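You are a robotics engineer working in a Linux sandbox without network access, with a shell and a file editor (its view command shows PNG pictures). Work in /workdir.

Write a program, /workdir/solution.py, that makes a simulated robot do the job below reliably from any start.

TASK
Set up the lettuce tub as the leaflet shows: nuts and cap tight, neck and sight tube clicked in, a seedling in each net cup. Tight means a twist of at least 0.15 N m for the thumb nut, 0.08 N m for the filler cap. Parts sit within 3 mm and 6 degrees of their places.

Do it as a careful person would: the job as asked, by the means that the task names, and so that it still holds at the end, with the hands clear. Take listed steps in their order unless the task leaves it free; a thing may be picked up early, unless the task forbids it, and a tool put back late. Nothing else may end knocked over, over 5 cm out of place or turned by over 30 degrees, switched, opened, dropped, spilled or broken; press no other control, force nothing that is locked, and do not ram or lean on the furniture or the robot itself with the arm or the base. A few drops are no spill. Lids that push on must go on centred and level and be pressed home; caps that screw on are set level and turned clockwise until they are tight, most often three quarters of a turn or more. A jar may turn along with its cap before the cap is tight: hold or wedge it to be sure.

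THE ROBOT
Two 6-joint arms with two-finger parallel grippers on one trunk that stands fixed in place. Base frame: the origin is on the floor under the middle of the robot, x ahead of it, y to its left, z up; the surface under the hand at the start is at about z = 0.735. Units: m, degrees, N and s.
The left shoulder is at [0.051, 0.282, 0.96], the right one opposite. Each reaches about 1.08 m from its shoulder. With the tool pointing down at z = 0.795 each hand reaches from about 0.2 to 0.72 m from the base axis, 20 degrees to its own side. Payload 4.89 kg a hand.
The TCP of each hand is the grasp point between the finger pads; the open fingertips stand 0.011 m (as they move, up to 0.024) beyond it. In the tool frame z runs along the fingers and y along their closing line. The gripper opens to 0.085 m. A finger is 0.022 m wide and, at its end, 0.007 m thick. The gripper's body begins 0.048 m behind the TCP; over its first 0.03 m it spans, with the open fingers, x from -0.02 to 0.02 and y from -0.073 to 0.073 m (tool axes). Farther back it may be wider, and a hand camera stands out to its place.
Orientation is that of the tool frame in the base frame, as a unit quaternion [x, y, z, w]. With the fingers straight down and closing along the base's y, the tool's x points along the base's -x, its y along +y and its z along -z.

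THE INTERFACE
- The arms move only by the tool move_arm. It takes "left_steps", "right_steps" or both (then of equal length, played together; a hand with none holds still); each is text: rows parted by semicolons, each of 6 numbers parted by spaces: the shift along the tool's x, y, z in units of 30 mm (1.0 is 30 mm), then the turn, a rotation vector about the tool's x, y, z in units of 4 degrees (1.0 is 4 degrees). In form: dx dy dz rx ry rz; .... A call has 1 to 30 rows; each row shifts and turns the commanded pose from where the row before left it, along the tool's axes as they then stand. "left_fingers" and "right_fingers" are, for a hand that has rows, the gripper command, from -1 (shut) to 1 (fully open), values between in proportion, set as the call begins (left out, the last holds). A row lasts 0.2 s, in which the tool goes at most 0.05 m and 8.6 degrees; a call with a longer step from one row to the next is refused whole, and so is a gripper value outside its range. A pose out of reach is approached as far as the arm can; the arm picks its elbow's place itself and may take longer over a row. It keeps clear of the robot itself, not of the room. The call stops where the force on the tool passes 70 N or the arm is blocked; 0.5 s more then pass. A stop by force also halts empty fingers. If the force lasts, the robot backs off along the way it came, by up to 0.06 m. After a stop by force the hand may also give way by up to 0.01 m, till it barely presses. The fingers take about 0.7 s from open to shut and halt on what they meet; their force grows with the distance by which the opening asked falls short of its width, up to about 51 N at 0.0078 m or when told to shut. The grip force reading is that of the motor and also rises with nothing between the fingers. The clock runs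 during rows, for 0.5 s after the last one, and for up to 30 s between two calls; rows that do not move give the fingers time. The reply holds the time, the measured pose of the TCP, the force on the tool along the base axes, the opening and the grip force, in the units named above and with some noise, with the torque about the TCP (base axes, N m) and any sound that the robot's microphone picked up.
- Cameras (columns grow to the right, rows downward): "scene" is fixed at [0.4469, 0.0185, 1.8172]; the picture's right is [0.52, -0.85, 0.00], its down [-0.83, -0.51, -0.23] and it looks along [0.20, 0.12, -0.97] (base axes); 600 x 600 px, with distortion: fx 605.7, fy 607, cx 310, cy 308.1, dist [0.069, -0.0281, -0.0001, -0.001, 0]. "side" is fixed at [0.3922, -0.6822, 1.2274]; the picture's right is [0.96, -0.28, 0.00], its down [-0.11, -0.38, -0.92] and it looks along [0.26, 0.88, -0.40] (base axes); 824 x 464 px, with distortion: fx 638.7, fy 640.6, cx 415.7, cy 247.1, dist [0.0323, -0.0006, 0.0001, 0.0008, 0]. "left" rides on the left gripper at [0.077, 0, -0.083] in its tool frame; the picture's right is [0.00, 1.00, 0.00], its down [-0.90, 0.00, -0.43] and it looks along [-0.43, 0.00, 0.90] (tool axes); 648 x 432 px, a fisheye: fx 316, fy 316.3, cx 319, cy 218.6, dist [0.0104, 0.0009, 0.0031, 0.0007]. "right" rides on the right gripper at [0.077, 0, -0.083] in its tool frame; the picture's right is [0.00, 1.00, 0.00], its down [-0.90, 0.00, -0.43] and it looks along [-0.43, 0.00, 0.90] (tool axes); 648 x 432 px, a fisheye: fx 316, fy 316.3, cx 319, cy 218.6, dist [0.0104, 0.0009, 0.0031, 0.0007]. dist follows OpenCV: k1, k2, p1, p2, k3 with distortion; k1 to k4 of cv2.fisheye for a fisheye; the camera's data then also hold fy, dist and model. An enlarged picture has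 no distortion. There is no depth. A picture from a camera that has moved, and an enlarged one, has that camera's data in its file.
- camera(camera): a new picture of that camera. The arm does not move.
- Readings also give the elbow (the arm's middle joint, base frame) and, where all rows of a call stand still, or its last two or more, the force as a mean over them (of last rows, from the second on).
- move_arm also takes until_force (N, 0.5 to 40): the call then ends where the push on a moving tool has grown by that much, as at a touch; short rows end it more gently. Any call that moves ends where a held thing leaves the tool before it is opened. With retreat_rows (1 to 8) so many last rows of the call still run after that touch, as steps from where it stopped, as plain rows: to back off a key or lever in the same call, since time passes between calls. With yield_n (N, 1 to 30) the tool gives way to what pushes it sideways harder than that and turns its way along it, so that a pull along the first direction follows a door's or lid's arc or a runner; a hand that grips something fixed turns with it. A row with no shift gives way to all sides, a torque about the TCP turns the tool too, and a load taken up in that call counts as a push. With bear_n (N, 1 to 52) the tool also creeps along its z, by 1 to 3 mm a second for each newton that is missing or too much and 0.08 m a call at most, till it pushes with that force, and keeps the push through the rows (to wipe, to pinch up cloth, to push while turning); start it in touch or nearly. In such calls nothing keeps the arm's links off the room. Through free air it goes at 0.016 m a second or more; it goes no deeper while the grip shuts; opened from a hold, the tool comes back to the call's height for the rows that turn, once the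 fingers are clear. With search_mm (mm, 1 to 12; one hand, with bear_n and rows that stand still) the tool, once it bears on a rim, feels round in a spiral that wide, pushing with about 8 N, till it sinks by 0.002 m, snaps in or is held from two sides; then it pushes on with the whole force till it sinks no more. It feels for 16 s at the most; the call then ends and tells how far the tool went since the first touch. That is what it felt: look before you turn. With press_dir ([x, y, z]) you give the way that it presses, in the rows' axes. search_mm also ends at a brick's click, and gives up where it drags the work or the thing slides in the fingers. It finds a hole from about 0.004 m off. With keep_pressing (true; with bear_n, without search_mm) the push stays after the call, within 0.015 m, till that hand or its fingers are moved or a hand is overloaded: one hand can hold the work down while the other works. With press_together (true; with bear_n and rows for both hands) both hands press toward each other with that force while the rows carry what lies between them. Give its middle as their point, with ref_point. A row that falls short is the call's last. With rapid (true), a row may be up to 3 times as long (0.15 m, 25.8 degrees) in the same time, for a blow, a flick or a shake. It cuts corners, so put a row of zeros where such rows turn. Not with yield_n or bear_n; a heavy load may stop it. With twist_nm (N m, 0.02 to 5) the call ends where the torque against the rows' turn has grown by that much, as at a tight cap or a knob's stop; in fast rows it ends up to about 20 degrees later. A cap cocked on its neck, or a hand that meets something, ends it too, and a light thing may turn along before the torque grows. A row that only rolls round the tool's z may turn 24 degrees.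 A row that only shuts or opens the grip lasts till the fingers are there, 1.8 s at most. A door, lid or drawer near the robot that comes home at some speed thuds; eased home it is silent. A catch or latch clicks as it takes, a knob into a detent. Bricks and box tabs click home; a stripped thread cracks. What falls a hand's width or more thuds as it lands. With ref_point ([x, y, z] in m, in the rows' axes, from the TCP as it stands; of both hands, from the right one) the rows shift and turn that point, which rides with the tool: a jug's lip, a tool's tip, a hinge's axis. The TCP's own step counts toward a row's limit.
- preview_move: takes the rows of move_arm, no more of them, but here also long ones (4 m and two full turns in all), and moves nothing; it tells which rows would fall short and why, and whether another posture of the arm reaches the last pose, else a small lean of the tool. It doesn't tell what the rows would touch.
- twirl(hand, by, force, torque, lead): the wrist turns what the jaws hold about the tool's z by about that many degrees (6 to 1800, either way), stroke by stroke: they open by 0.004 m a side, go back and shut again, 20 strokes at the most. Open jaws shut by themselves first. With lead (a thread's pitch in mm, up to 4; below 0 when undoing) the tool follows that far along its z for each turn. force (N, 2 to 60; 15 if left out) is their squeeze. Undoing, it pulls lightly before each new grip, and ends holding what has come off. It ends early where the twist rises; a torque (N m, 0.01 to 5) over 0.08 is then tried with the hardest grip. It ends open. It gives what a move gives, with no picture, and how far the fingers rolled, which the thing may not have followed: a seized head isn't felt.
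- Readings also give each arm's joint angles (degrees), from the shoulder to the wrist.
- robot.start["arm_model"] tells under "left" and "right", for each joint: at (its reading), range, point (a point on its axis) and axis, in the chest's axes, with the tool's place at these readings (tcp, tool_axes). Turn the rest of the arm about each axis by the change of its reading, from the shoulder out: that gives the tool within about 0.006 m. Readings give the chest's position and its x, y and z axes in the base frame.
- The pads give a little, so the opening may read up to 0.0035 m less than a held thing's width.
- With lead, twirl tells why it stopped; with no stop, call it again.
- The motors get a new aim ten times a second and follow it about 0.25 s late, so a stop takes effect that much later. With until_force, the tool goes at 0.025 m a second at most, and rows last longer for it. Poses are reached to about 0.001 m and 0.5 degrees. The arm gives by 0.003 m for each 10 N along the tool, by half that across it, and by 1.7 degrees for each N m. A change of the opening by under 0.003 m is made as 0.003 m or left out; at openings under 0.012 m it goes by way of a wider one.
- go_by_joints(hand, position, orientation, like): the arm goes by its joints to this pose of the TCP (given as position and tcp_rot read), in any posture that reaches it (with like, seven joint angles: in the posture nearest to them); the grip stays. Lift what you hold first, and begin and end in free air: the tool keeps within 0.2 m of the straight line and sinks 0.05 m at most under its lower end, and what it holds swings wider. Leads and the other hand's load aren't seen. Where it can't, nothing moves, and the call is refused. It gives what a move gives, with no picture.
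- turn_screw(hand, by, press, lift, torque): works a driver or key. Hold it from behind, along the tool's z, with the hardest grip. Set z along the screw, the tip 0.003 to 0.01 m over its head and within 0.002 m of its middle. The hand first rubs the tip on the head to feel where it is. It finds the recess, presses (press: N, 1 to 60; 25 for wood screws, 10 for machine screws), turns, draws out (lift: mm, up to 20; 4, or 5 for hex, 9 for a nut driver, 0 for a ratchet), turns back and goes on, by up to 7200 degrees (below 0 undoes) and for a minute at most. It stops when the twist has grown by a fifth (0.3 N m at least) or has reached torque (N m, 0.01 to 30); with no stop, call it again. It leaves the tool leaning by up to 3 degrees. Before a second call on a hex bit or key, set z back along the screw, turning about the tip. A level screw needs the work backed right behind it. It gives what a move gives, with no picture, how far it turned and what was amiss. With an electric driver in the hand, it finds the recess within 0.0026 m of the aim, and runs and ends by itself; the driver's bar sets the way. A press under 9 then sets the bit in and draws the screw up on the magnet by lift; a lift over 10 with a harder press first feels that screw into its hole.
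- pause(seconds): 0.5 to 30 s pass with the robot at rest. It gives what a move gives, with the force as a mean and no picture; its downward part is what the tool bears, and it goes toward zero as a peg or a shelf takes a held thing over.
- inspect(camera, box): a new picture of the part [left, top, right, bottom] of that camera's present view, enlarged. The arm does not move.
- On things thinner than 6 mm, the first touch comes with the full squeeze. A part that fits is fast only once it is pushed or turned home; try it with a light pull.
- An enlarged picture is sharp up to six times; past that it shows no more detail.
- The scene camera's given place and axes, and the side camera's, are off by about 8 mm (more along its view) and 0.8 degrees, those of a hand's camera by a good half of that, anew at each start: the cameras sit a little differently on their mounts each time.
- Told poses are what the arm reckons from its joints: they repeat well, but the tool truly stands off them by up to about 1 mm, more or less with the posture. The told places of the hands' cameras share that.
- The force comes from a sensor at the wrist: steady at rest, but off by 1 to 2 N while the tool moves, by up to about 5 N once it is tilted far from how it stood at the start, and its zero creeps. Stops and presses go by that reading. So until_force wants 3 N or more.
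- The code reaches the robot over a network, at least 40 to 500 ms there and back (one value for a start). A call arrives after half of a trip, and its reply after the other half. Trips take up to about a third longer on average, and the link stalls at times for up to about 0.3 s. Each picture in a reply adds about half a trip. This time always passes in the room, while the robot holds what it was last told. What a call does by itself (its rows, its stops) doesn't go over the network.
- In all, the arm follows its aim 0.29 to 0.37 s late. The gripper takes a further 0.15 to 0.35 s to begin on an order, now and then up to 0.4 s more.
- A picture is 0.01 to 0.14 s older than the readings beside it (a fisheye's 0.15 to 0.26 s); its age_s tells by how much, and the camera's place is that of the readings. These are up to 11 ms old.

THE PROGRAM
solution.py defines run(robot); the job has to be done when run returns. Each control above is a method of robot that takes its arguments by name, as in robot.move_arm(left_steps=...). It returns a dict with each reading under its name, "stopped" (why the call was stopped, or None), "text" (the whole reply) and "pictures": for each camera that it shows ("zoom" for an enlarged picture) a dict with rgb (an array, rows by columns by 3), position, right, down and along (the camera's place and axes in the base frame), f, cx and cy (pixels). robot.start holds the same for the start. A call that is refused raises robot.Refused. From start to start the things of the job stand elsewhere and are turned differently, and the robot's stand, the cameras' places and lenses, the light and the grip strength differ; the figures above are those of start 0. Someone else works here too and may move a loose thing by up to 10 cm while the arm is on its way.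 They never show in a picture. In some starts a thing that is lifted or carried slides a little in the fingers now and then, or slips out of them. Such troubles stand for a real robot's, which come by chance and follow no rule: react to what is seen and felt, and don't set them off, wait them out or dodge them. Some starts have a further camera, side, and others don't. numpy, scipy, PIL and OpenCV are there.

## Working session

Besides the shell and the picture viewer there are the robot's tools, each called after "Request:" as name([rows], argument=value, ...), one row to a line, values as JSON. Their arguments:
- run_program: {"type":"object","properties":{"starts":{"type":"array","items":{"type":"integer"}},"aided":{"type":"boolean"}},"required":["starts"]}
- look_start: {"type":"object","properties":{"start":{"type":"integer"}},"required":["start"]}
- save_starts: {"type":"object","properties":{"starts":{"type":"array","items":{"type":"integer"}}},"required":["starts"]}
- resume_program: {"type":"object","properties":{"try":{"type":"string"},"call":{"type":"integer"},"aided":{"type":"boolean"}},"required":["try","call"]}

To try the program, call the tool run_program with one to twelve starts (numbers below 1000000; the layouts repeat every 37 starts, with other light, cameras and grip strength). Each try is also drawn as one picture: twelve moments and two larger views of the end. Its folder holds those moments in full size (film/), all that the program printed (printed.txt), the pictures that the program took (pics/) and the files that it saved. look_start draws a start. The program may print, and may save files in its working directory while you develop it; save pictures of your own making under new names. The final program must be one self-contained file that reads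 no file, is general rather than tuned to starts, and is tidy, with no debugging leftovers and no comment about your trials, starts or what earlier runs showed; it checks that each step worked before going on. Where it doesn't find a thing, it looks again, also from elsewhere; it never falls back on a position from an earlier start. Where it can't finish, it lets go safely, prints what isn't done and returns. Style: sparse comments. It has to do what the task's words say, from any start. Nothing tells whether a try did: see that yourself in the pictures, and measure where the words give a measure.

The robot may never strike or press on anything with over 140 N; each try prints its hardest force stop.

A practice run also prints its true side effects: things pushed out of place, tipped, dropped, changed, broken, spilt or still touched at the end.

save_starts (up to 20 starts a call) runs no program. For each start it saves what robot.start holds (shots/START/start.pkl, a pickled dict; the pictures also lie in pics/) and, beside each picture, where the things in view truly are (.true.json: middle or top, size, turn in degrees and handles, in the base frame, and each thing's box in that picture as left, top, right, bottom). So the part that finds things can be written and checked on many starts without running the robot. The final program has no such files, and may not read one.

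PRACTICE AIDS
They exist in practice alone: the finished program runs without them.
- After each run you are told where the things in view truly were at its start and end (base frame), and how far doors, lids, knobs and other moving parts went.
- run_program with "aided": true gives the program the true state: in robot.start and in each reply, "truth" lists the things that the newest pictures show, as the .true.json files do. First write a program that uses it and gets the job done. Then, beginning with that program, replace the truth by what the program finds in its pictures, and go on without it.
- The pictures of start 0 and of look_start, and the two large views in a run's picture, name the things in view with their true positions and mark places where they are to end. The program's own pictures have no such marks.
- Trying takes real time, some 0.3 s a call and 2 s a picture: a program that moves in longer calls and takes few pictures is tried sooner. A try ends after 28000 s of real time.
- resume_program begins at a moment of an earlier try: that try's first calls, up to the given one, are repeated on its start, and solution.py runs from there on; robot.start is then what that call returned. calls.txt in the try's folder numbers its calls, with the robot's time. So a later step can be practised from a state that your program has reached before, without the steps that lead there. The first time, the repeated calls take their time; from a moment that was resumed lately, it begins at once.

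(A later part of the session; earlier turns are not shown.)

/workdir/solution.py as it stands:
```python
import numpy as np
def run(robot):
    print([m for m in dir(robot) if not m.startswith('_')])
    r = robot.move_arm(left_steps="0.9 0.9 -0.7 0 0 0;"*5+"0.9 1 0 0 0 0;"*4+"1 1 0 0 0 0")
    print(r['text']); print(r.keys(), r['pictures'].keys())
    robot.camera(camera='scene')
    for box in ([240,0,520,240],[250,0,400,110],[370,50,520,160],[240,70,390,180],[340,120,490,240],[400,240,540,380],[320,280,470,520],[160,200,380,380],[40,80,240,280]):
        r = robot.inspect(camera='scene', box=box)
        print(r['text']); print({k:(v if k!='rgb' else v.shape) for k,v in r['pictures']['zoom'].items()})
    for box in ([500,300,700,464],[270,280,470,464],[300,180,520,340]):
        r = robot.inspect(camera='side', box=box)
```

View /workdir/runs/003_start0/pics/003_zoom.png

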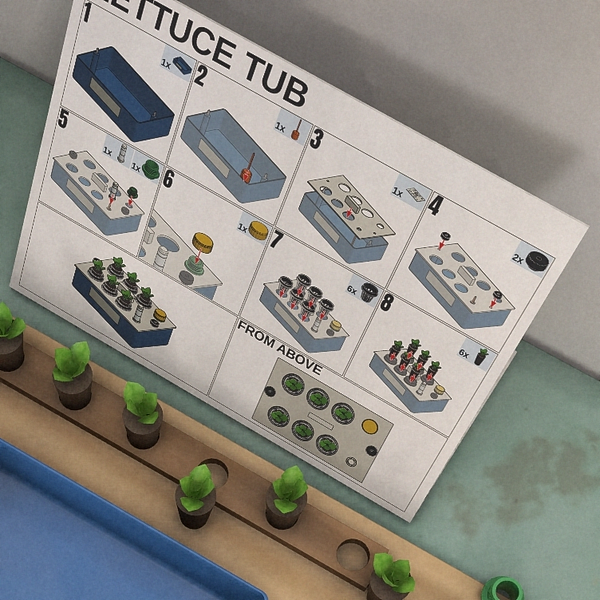

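View /workdir/runs/003_start0/pics/004_zoom.png

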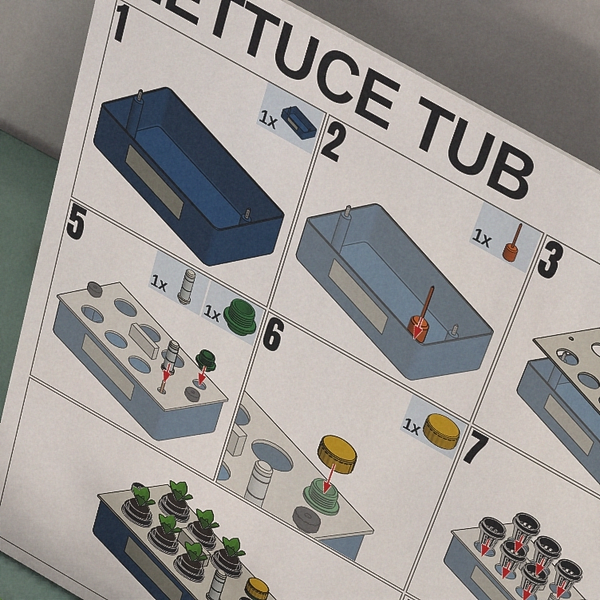

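View /workdir/runs/003_start0/pics/005_zoom.png

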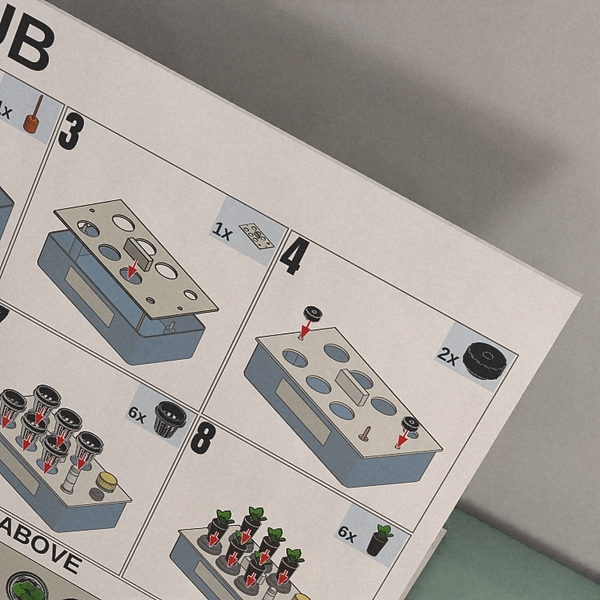

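View /workdir/runs/003_start0/pics/006_zoom.png

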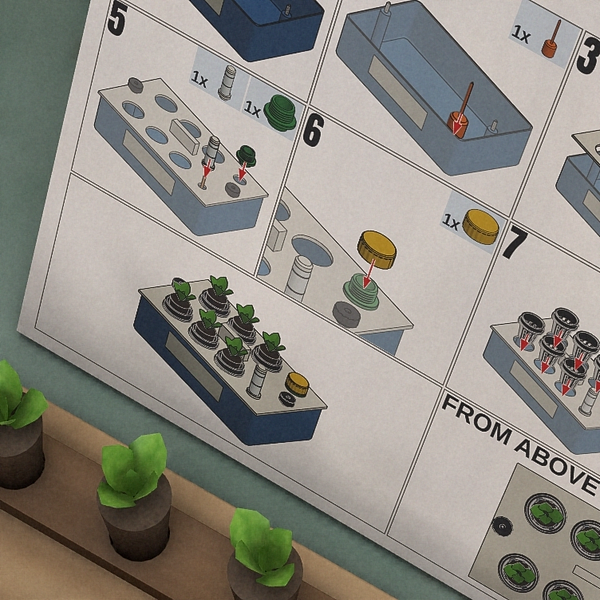

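View /workdir/runs/003_start0/pics/007_zoom.png

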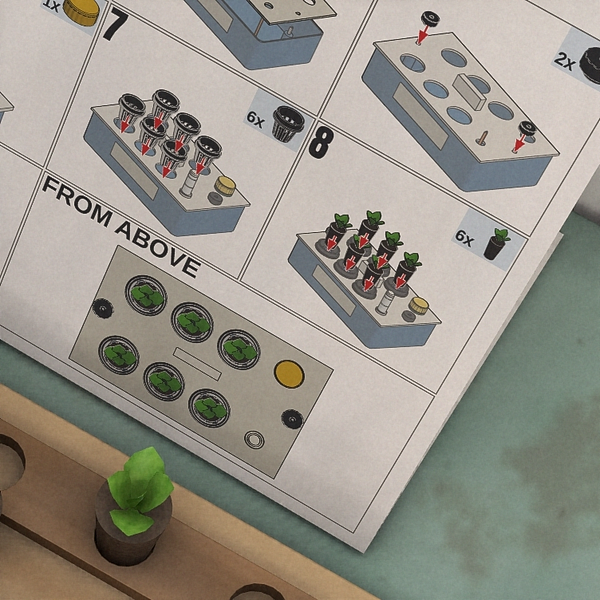

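View /workdir/runs/003_start0/pics/008_zoom.png

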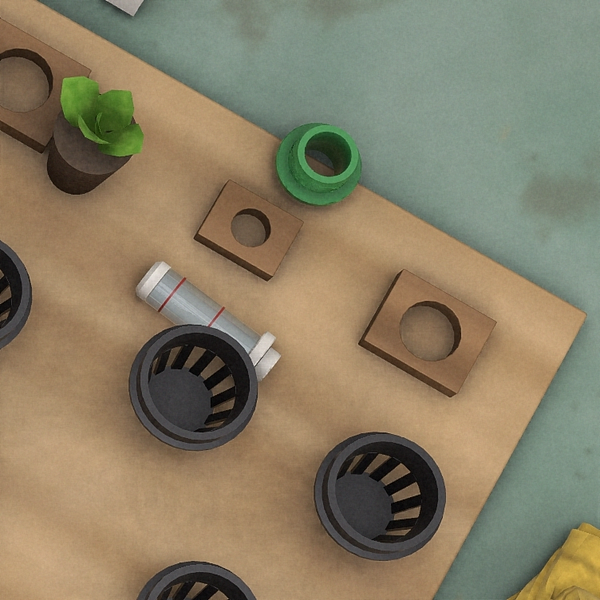

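View /workdir/runs/003_start0/pics/009_zoom.png

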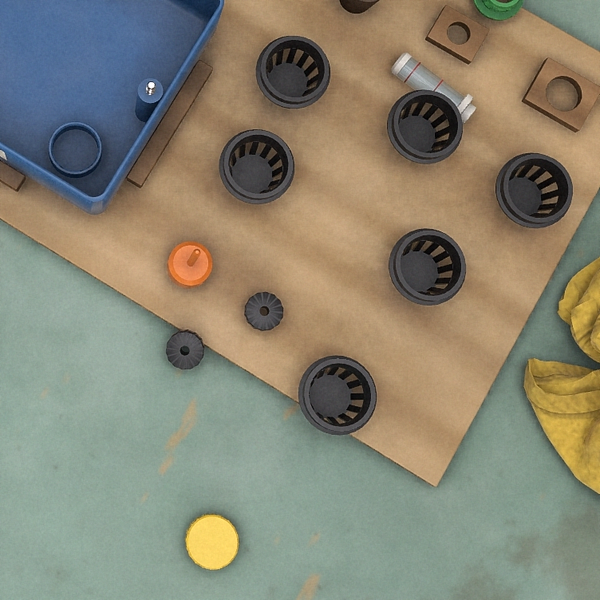

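View /workdir/runs/003_start0/pics/010_zoom.png

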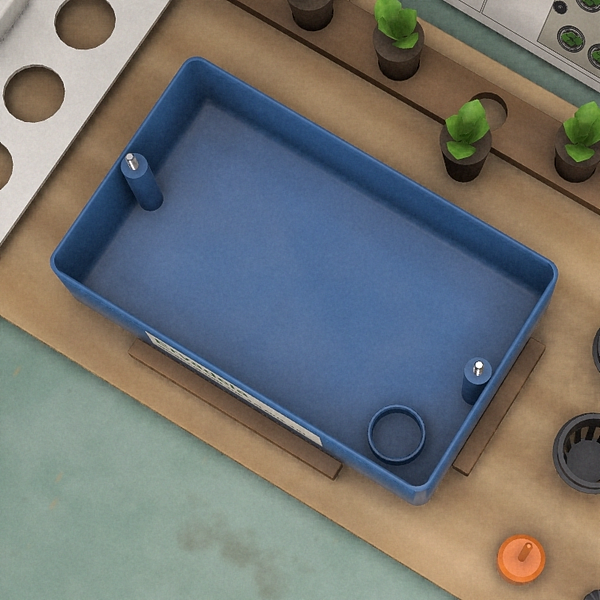

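View /workdir/runs/003_start0/pics/012_zoom.png

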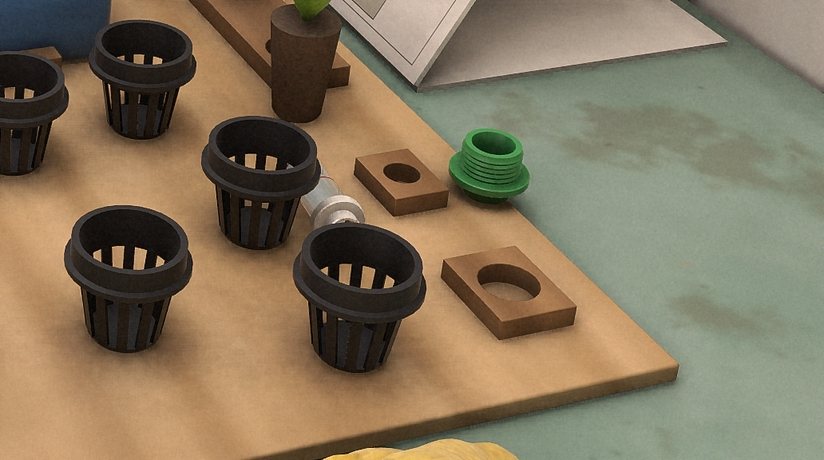

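View /workdir/runs/003_start0/pics/013_zoom.png

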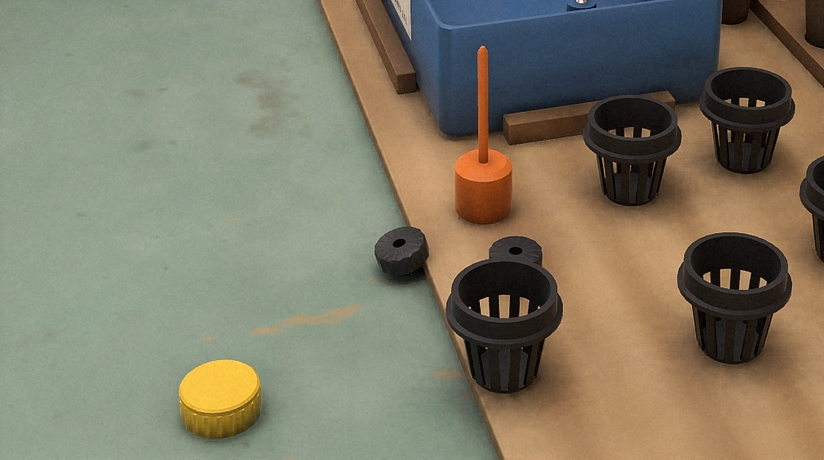

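View /workdir/runs/003_start0/pics/014_zoom.png

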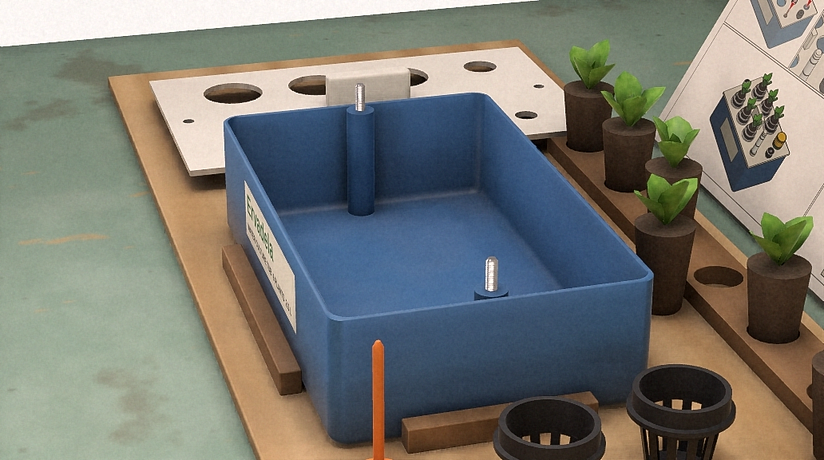

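```bash
cd /workdir; mkdir -p tmp; cat > tools_sheet.py <<'EOF'
import sys, cv2, numpy as np
def sheet(files, out, cols=3, w=None, labels=None):
    ims=[cv2.imread(f) if isinstance(f,str) else f for f in files]
    if w:
        ims=[cv2.resize(i,(w,int(i.shape[0]*w/i.shape[1])),interpolation=cv2.INTER_AREA if w<i.shape[1] else cv2.INTER_CUBIC) for i in ims]
    H=max(i.shape[0] for i in ims); W=max(i.shape[1] for i in ims)
    rows=(len(ims)+cols-1)//cols
    S=np.zeros((rows*H,cols*W,3),np.uint8)
    for k,i in enumerate(ims):
        y,x=k//cols*H,k%cols*W
        S[y:y+i.shape[0],x:x+i.shape[1]]=i
        lab=labels[k] if labels else (files[k].split('/')[-1][:-4] if isinstance(files[k],str) else str(k))
        cv2.putText(S,str(lab),(x+4,y+16),0,0.5,(0,0,0),3);cv2.putText(S,str(lab),(x+4,y+16),0,0.5,(0,255,255),1)
    cv2.imwrite(out,S)
if __name__=='__main__':
    sheet(sys.argv[4:],sys.argv[1],int(sys.argv[2]),int(sys.argv[3]) or None)
EOF
python3 -c "
from tools_sheet import sheet
sheet([f'shots/{i}/pics/000_scene.png' for i in range(1,7)],'tmp/a.png',3,labels=list(range(1,7)))
sheet([f'shots/{i}/pics/000_scene.png' for i in range(7,12)],'tmp/b.png',3,labels=list(range(7,12)))
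"
```

```text
(no output)
```

View /workdir/tmp/a.png

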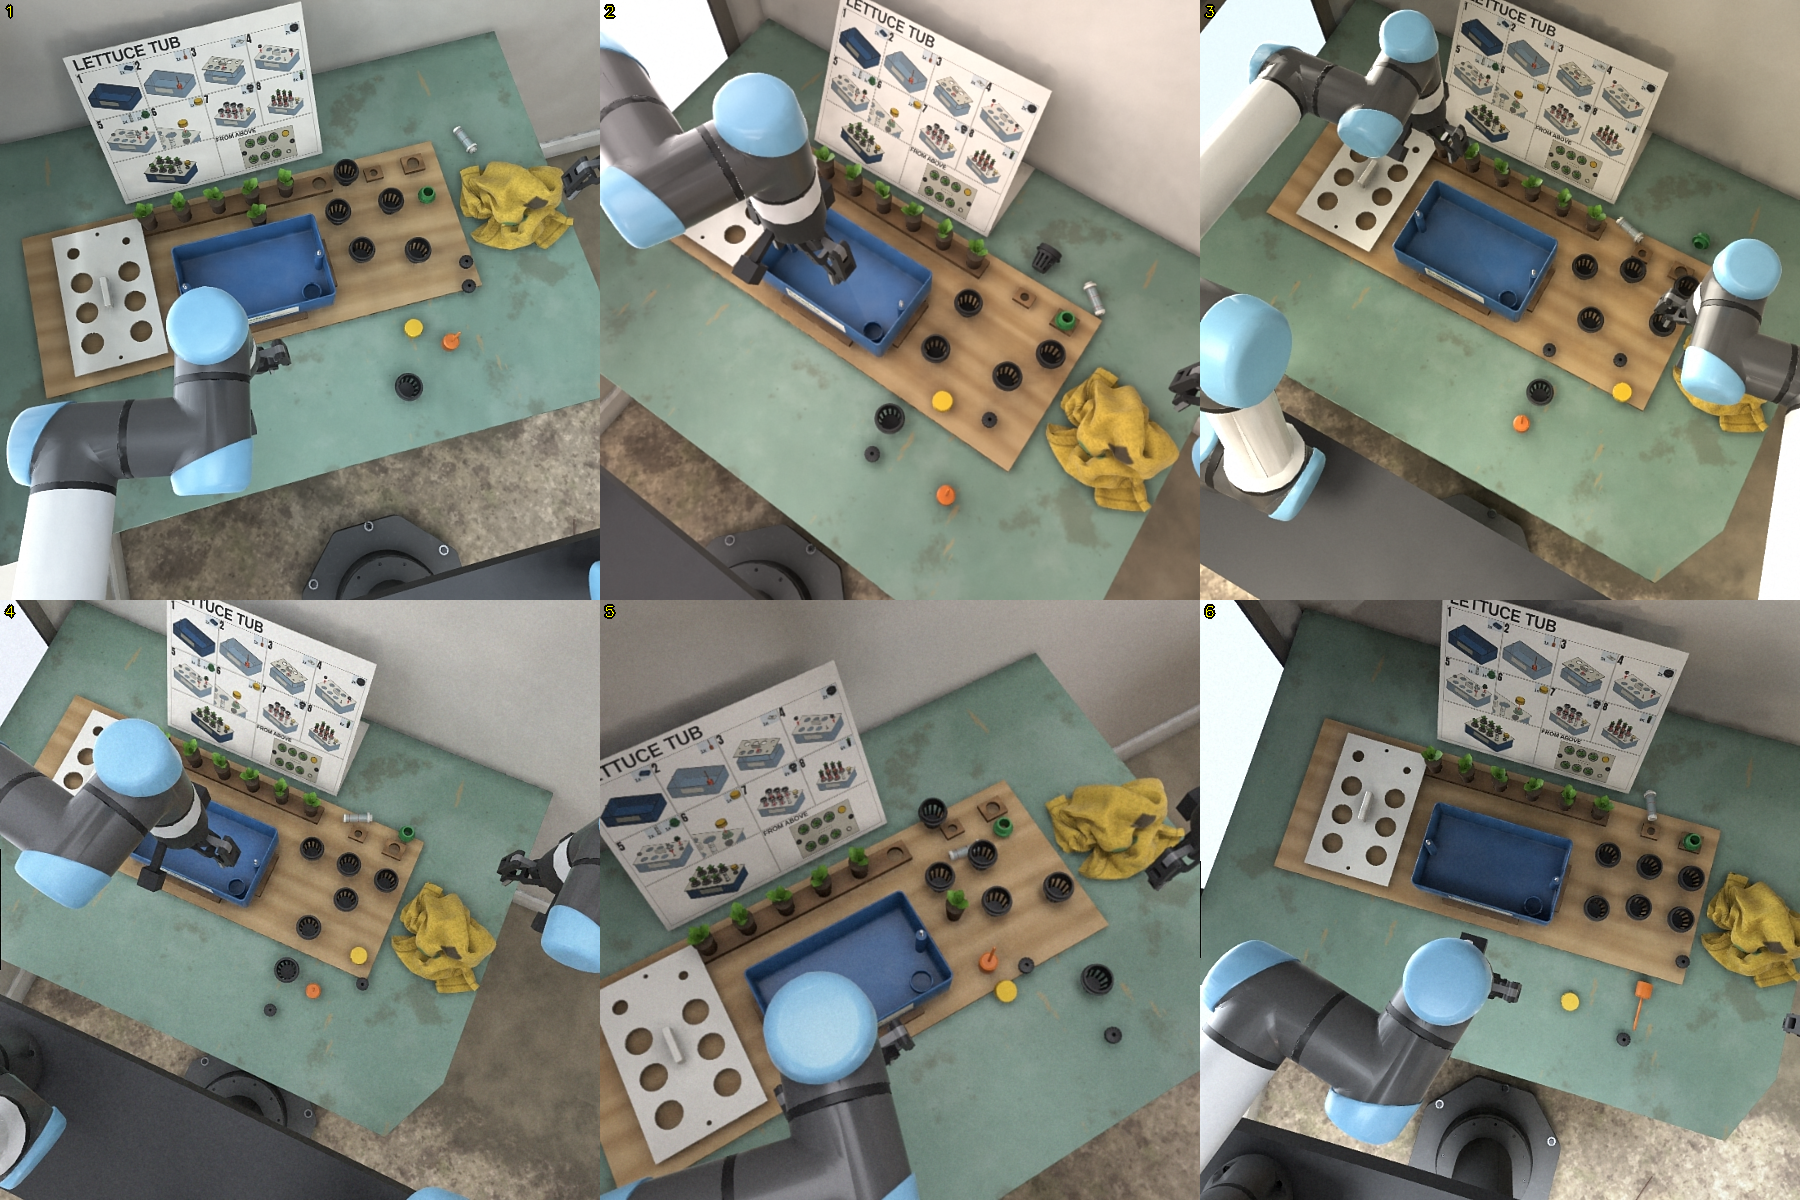

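View /workdir/tmp/b.png

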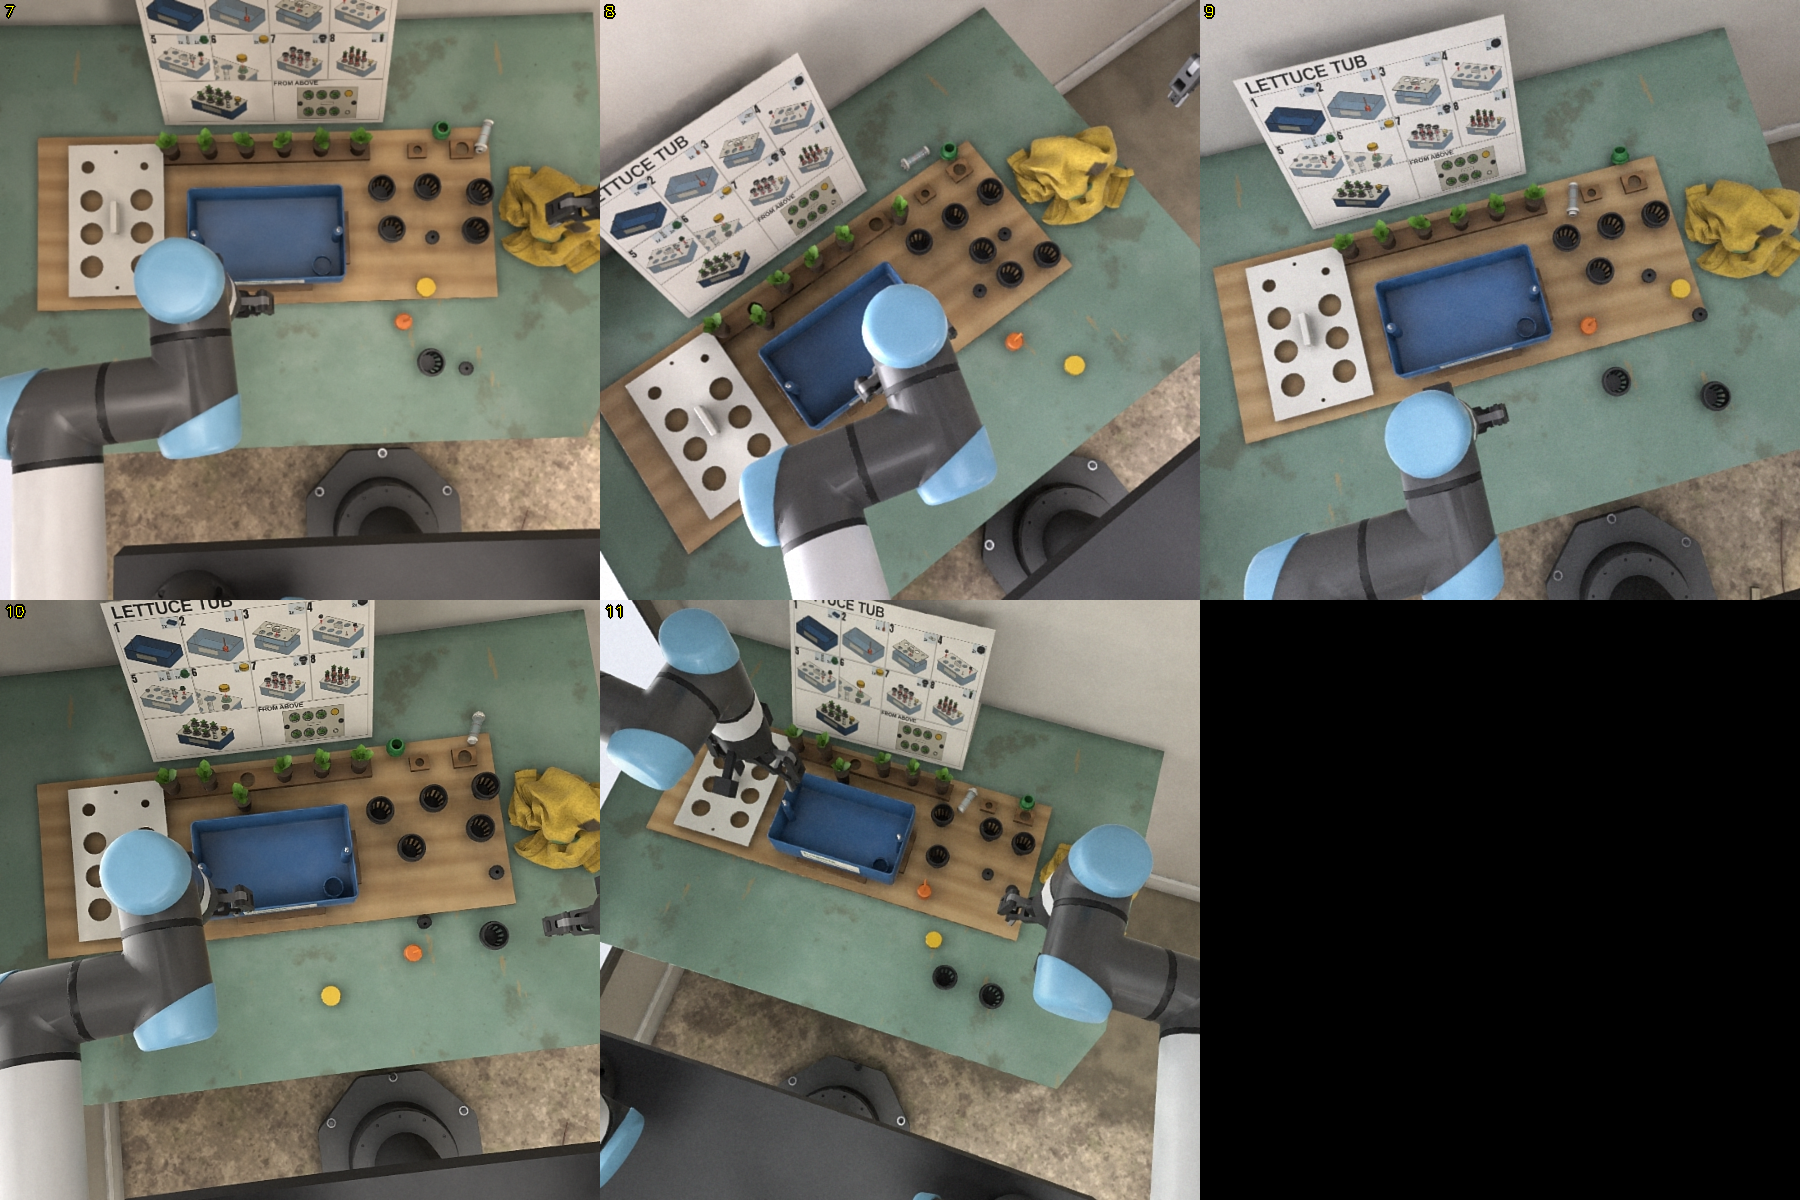

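```bash
cd /workdir; python3 -c "
import json,glob,pickle
for i in range(12):
    d=pickle.load(open(f'shots/{i}/start.pkl','rb'))
    print('---',i,list(d['pictures']),d['left_position'],d['left_tcp_rot'],d['right_position'],d['right_tcp_rot'],d['chest position'], d['pictures']['scene']['position'], d['pictures']['scene']['f'], d['pictures']['left']['f'])
    T={}
    for f in glob.glob(f'shots/{i}/pics/*.true.json'):
        for t in json.load(open(f))['things']:
            T[(t['name'],tuple(t['centre']))]=t
    s=''
    for k in sorted(T):
        t=T[k]
        if t['tilt']>0 or t['name'] not in ('net cup','lettuce seedling'): print('  ',t['name'],t['centre'],t['yaw'],t['tilt'],t['foot_top_z'])
    print('   n',len(T))
"
```

```text
--- 0 ['scene', 'right', 'left', 'side'] [0.6673, 0.2484, 1.0338] [0.0, 1.0, 0.0, 0.0] [0.6333, -0.2922, 1.0889] [0.0, 1.0, 0.0, 0.0] [-0.0001, 0.0001, 0.96] [0.4469 0.0185 1.8172] 605.7 316.0
   holed tub lid [0.705, 0.51, 0.77] 0.0 0 [0.756, 0.784]
   level float [0.58, 0.02, 0.792] -90.0 0 [0.744, 0.841]
   thumb nut [0.531, -0.007, 0.744] 165.0 14 [0.733, 0.755]
   thumb nut [0.58, -0.04, 0.751] -90.0 0 [0.744, 0.759]
   n 16
--- 1 ['scene', 'right', 'left', 'side'] [0.5293, 0.1846, 1.059] [0.0, 1.0, 0.0, 0.0] [0.6802, -0.4228, 1.032] [-0.001, 1.0, 0.0, 0.001] [0.0001, -0.0001, 0.9599] [0.3634 0.13   1.9254] 626.9 316.0
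   holed tub lid [0.805, 0.41, 0.77] 0.0 0 [0.756, 0.784]
   level float [0.545, -0.2, 0.783] -170.0 0 [0.735, 0.832]
   thumb nut [0.642, -0.27, 0.751] -4.0 0 [0.744, 0.759]
   thumb nut [0.691, -0.281, 0.751] -70.0 0 [0.744, 0.759]
   n 16
--- 2 ['scene', 'right', 'left', 'side'] [0.5556, 0.0722, 1.0869] [0.0, 1.0, 0.0, 0.0] [0.658, -0.4566, 1.0882] [0.001, 1.0, 0.0, 0.0] [0.0, -0.0, 0.9599] [ 0.3255 -0.2485  1.8086] 626.5 316.0
   holed tub lid [0.705, 0.41, 0.77] 0.0 0 [0.756, 0.784]
   level float [0.448, -0.235, 0.783] 2.0 0 [0.735, 0.832]
   net cup [0.911, -0.152, 0.756] -104.0 73 [0.715, 0.796]
   thumb nut [0.433, -0.096, 0.742] -9.0 0 [0.735, 0.75]
   thumb nut [0.593, -0.228, 0.751] 134.0 0 [0.744, 0.759]
   n 16
--- 3 ['scene', 'right', 'left', 'side'] [0.6592, 0.3357, 1.0296] [0.0, 1.0, 0.0, 0.001] [0.5667, -0.2011, 1.0382] [0.0, 1.0, 0.0, 0.0] [-0.0001, 0.0, 0.9599] [ 0.1324 -0.1091  2.1965] 768.5 316.0
   holed tub lid [0.655, 0.51, 0.77] 0.0 0 [0.756, 0.784]
   level float [0.356, -0.01, 0.783] 4.0 0 [0.735, 0.832]
   thumb nut [0.507, 0.011, 0.751] -109.0 0 [0.744, 0.759]
   thumb nut [0.555, -0.118, 0.751] 118.0 0 [0.744, 0.759]
   n 16
--- 4 ['scene', 'right', 'left', 'side'] [0.53, 0.1832, 1.1005] [0.001, 1.0, 0.0, 0.0] [0.7053, -0.3232, 1.0183] [0.001, 1.0, 0.0, 0.0] [-0.0, -0.0, 0.9599] [ 0.3692 -0.0697  1.8615] 535.8 316.0
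   holed tub lid [0.655, 0.56, 0.77] 0.0 0 [0.756, 0.784]
   level float [0.425, -0.058, 0.783] 111.0 0 [0.735, 0.832]
   thumb nut [0.354, 0.008, 0.742] 56.0 0 [0.735, 0.75]
   thumb nut [0.481, -0.145, 0.744] 19.0 15 [0.733, 0.756]
   n 16
--- 5 ['scene', 'right', 'left', 'side'] [0.5894, 0.1471, 1.0546] [0.0, 1.0, 0.0, 0.0] [0.6204, -0.3656, 0.9983] [0.0, 1.0, 0.0, 0.0] [0.0, 0.0, 0.9599] [0.4922 0.1432 1.7692] 647.7 316.0
   holed tub lid [0.805, 0.36, 0.77] 0.0 0 [0.756, 0.784]
   level float [0.68, -0.13, 0.792] -90.0 0 [0.744, 0.841]
   thumb nut [0.486, -0.243, 0.742] -64.0 0 [0.735, 0.75]
   thumb nut [0.647, -0.184, 0.751] -88.0 0 [0.744, 0.759]
   n 16
--- 6 ['scene', 'right', 'left', 'side'] [0.5418, 0.1444, 1.0655] [-0.001, 1.0, -0.001, -0.001] [0.6059, -0.3561, 1.0492] [0.0, 1.0, 0.0, 0.0] [0.0, 0.0002, 0.96] [0.5622 0.0844 1.8349] 533.0 316.0
   holed tub lid [0.805, 0.46, 0.77] 0.0 0 [0.756, 0.784]
   level float [0.574, -0.177, 0.749] -90.0 90 [0.728, 0.771]
   thumb nut [0.504, -0.163, 0.742] -32.0 0 [0.735, 0.75]
   thumb nut [0.684, -0.236, 0.751] -68.0 0 [0.744, 0.759]
   n 16
--- 7 ['scene', 'right', 'left', 'side'] [0.5482, 0.3311, 1.0836] [0.0, 1.0, 0.0, 0.001] [0.665, -0.1858, 1.0439] [0.001, 1.0, 0.0, 0.0] [-0.0001, -0.0001, 0.9599] [0.4665 0.2178 1.9135] 621.1 316.0
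   holed tub lid [0.755, 0.56, 0.77] 0.0 0 [0.756, 0.784]
   level float [0.548, 0.032, 0.783] -173.0 0 [0.735, 0.832]
   thumb nut [0.457, -0.082, 0.742] 24.0 0 [0.735, 0.75]
   thumb nut [0.705, -0.03, 0.751] 158.0 0 [0.744, 0.759]
   n 16
--- 8 ['scene', 'right', 'left', 'side'] [0.5426, 0.1412, 1.0411] [-0.001, 1.0, -0.001, 0.001] [0.6126, -0.4244, 1.0928] [0.0, 1.0, 0.0, 0.0] [0.0, -0.0001, 0.9599] [0.4452 0.1996 1.8627] 597.4 316.0
   holed tub lid [0.705, 0.46, 0.77] 0.0 0 [0.756, 0.784]
   level float [0.492, -0.066, 0.783] -13.0 0 [0.735, 0.832]
   thumb nut [0.606, -0.074, 0.751] -164.0 0 [0.744, 0.759]
   thumb nut [0.666, -0.182, 0.751] -50.0 0 [0.744, 0.759]
   n 16
--- 9 ['scene', 'right', 'left', 'side'] [0.5671, 0.2761, 0.9958] [0.0, 1.0, 0.0, 0.0] [0.6126, -0.2842, 1.0274] [0.0, 1.0, 0.0, 0.0] [0.0001, 0.0, 0.96] [0.559  0.1993 1.8267] 593.0 316.0
   holed tub lid [0.805, 0.51, 0.77] 0.0 0 [0.756, 0.784]
   level float [0.68, 0.02, 0.792] -90.0 0 [0.744, 0.841]
   thumb nut [0.648, -0.183, 0.751] 7.0 0 [0.744, 0.759]
   thumb nut [0.742, -0.116, 0.751] -91.0 0 [0.744, 0.759]
   n 16
--- 10 ['scene', 'right', 'left', 'side'] [0.5942, 0.324, 1.0705] [0.0, 1.0, 0.0, 0.0] [0.5218, -0.2043, 1.0054] [-0.001, 1.0, 0.0, 0.0] [0.0, 0.0001, 0.96] [0.4729 0.1868 1.9091] 634.9 316.0
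   holed tub lid [0.755, 0.51, 0.77] 0.0 0 [0.756, 0.784]
   level float [0.522, 0.001, 0.783] -91.0 0 [0.735, 0.832]
   thumb nut [0.578, -0.028, 0.746] 153.0 47 [0.728, 0.763]
   thumb nut [0.65, -0.17, 0.751] -125.0 0 [0.744, 0.759]
   n 16
--- 11 ['scene', 'right', 'left', 'side'] [0.6479, 0.2099, 1.0592] [0.0, 1.0, 0.0, 0.0] [0.5375, -0.2863, 1.0552] [0.0, 1.0, 0.0, 0.0] [0.0001, -0.0, 0.9601] [ 0.294  -0.1497  1.8295] 514.6 316.0
   holed tub lid [0.755, 0.41, 0.77] 0.0 0 [0.756, 0.784]
   level float [0.63, -0.08, 0.792] -90.0 0 [0.744, 0.841]
   thumb nut [0.692, -0.261, 0.751] -134.0 0 [0.744, 0.759]
   thumb nut [0.713, -0.201, 0.751] -47.0 0 [0.744, 0.759]
   n 16
```

Request:
look_start(start=3)

```text
clock: 0.0
left_position: [0.6592, 0.3357, 1.0296]
left_tcp_rot: [0.0, 1.0, 0.0, 0.001]
left_ft_force: [0.0, 0.0, 0.0]
left_wrist_torque: [0.0, 0.0, 0.0]
left_gripper_width: 0.0853
left_grasp_force: 0.1
left_joint angles: [-4.8, 15.0, 0.0, 89.5, 104.6, 90.0, -4.8]
left_elbow: [0.171, 0.422, 1.3699]
right_position: [0.5667, -0.2011, 1.0382]
right_tcp_rot: [0.0, 1.0, 0.0, 0.0]
right_ft_force: [0.0, 0.0, 0.0]
right_wrist_torque: [0.0, 0.0, 0.0]
right_gripper_width: 0.0853
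right_grasp_force: 0.0
right_joint angles: [9.3, 7.7, 0.0, 97.2, 105.0, 90.0, 9.4]
right_elbow: [0.115, -0.4041, 1.381]
chest position: [-0.0001, 0.0, 0.9599]
chest axes: [[1.0, -0.0002, 0.0], [0.0002, 1.0, 0.0], [0.0, 0.0, 1.0]]
pictures: runs/004_start3/pics/000_scene.png, runs/004_start3/pics/000_right.png, runs/004_start3/pics/000_left.png, runs/004_start3/pics/000_side.png
```

View /workdir/runs/004_start3/pics/000_side.png

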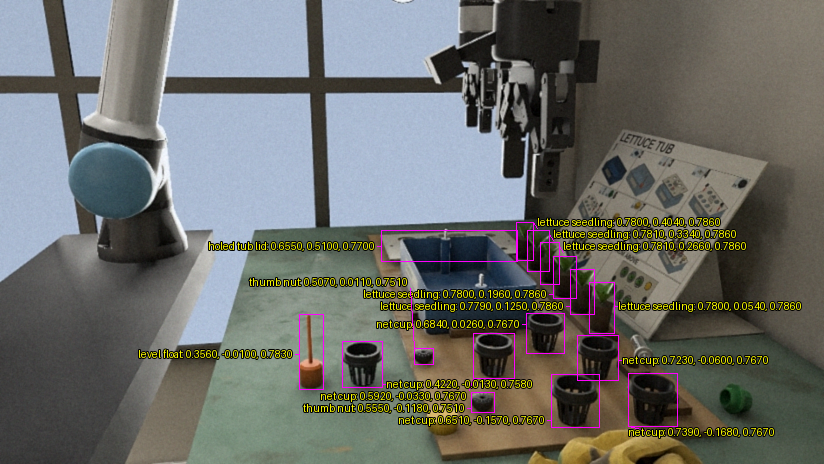

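View /workdir/runs/003_start0/film.png

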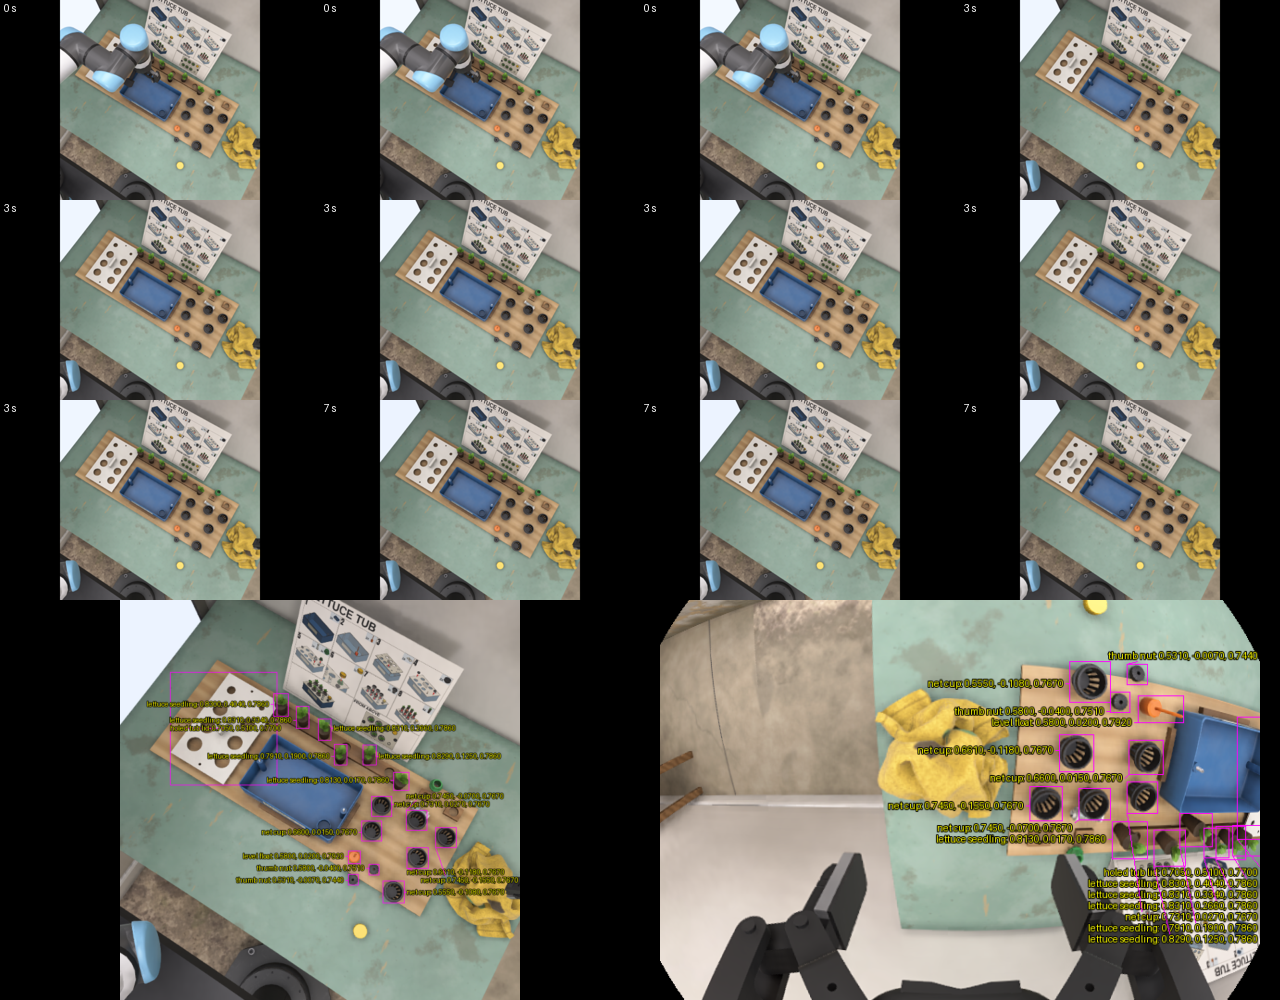

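```bash
cd /workdir; mkdir -p exp; cat > exp/lib0.py <<'EOF'
import time, pickle
import numpy as np, cv2
from scipy.spatial.transform import Rotation as Rot
np.set_printoptions(precision=4, suppress=True, linewidth=160)
def unit(v):
    v=np.asarray(v,float); return v/np.linalg.norm(v)
def rv(v): return Rot.from_rotvec(v).as_matrix()
def Rz(d): return rv([0,0,np.radians(d)])
def Ry(d): return rv([0,np.radians(d),0])
def Rx(d): return rv([np.radians(d),0,0])
DOWN=np.diag([-1.,1,-1])
def down(yaw=0,pitch=0,roll=0): return Rz(yaw)@DOWN@Ry(pitch)@Rx(roll)
CAM_P=np.array([0.077,0,-0.083])
a=np.radians(25.5)
CAM_R=np.array([[0,1,0],[-np.cos(a),0,-np.sin(a)],[-np.sin(a),0,np.cos(a)]]).T
LOG=[]
class Arm:
    def __init__(s,robot,side,st): s.robot=robot; s.side=side; s.st=st
    @property
    def p(s): return np.array(s.st['r'][s.side+'_position'])
    @property
    def R(s): return Rot.from_quat(s.st['r'][s.side+'_tcp_rot']).as_matrix()
    @property
    def F(s): return np.array(s.st['r'][s.side+'_ft_force'])
    @property
    def T(s): return np.array(s.st['r'][s.side+'_wrist_torque'])
    @property
    def w(s): return s.st['r'][s.side+'_gripper_width']
    def show(s,tag=''):
        r=s.st['r']
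        print(tag,s.side,'t',r['clock'],s.p,'F',s.F,'T',s.T,'w',s.w,'gf',r[s.side+'_grasp_force'],r['stopped'],[l for l in r['text'].split('\n') if not l.startswith(('left_','right_','chest','clock','left joints','right joints'))])
    def rows(s,p,R,step=0.045):
        p0,R0=s.p,s.R
        w=Rot.from_matrix(R0.T@R).as_rotvec()
        n=int(max(1,np.ceil(np.linalg.norm(p-p0)/step),np.ceil(np.degrees(np.linalg.norm(w))/8)))
        return [np.r_[(R0@rv(w*i/n)).T@(p-p0)/n/0.03,np.degrees(w)/n/4] for i in range(n)]
    def play(s,rows,fingers=None,**kw):
        for k in range(0,len(rows),30):
            a={s.side+'_steps':';'.join(' '.join('%.5f'%v for v in r) for r in rows[k:k+30])}
            if fingers is not None: a[s.side+'_fingers']=fingers
            s.st['r']=s.robot.move_arm(**a,**kw)
            if s.st['r']['stopped']: print('stopped',s.st['r']['stopped']); break
        return s.st['r']
    def go(s,p,R=None,step=0.045,**kw):
        return s.play(s.rows(np.array(p,float),s.R if R is None else R,step),**kw)
    def by(s,d,**kw): return s.go(s.p+np.array(d),**kw)
    def grip(s,w,n=1): return s.play([np.zeros(6)]*n,fingers=float(np.clip(w/0.0425-1,-1,1)))
    def look_at(s,X,dist,R,**kw):
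        Rc=R@CAM_R
        return s.go(np.array(X)-Rc[:,2]*dist-R@CAM_P,R,**kw)
    def pic(s,tag='',zoom=None,at=None,cam=None):
        cam=cam or s.side
        if zoom is None: r=s.robot.camera(camera=cam); P=r['pictures'][cam]
        else:
            c=s.robot.start['pictures'].get(cam) if False else None
            u,v=(319,218.6) if at is None else s.pix(at)
            W,H=648/zoom/2,432/zoom/2
            r=s.robot.inspect(camera=cam,box=[int(max(0,u-W)),int(max(0,v-H)),int(min(648,u+W)),int(min(432,v+H))]); P=r['pictures']['zoom']
        LOG.append(dict(tag=tag,cam=cam,pic=P,p=s.p,R=s.R,w=s.w,q=s.st['r'][s.side+'_joint angles']))
        return P
    def pix(s,X):
        c=(s.R@CAM_R).T@(np.array(X)-s.p-s.R@CAM_P)
        th=np.arctan2(np.hypot(c[0],c[1]),c[2]); th*=1+0.0104*th**2
        d=c[:2]/max(1e-9,np.hypot(c[0],c[1]))
        return 319+316*th*d[0],218.6+316*th*d[1]
def arms(robot):
    st={'r':robot.start}
    return Arm(robot,'left',st),Arm(robot,'right',st)
def dump(): pickle.dump(LOG,open('log.pkl','wb'))
EOF
cat > exp/e1.py <<'EOF'
def run(robot):
    L,R=arms(robot)
    t0=time.time()
    lid=np.array([0.705,0.51,0.759])
    L.pic('fing')
    L.go([0.6,0.51,1.0],down(0)); L.show(); print(time.time()-t0)
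    for yaw,pitch,d in [(0,20,0.3),(90,20,0.3),(-90,20,0.3),(-45,0,0.25),(45,0,0.25),(0,0,0.22),(150,10,0.3)]:
        if yaw==-90: L.look_at(lid,0.3,down(0,20))
        if yaw==150: L.look_at(lid,0.3,down(90,20))
        L.look_at(lid,d,down(yaw,pitch)); L.show(); print(time.time()-t0)
        L.pic('lid'); print(time.time()-t0)
        P=L.pic('lid',1.6); print(time.time()-t0,{k:(v if k!='rgb' else v.shape) for k,v in P.items()})
    L.go([0.6,0.4,1.0],down(70)); L.go([0.55,0.3,1.0],down(0))
    for w in (0.085,0.06,0.03,0.0):
        L.grip(w); L.show(); L.pic('fing'); L.pic('fing',2,at=L.p)
    dump()
EOF
cat exp/lib0.py exp/e1.py > solution.py
```

```text
(no output)
```

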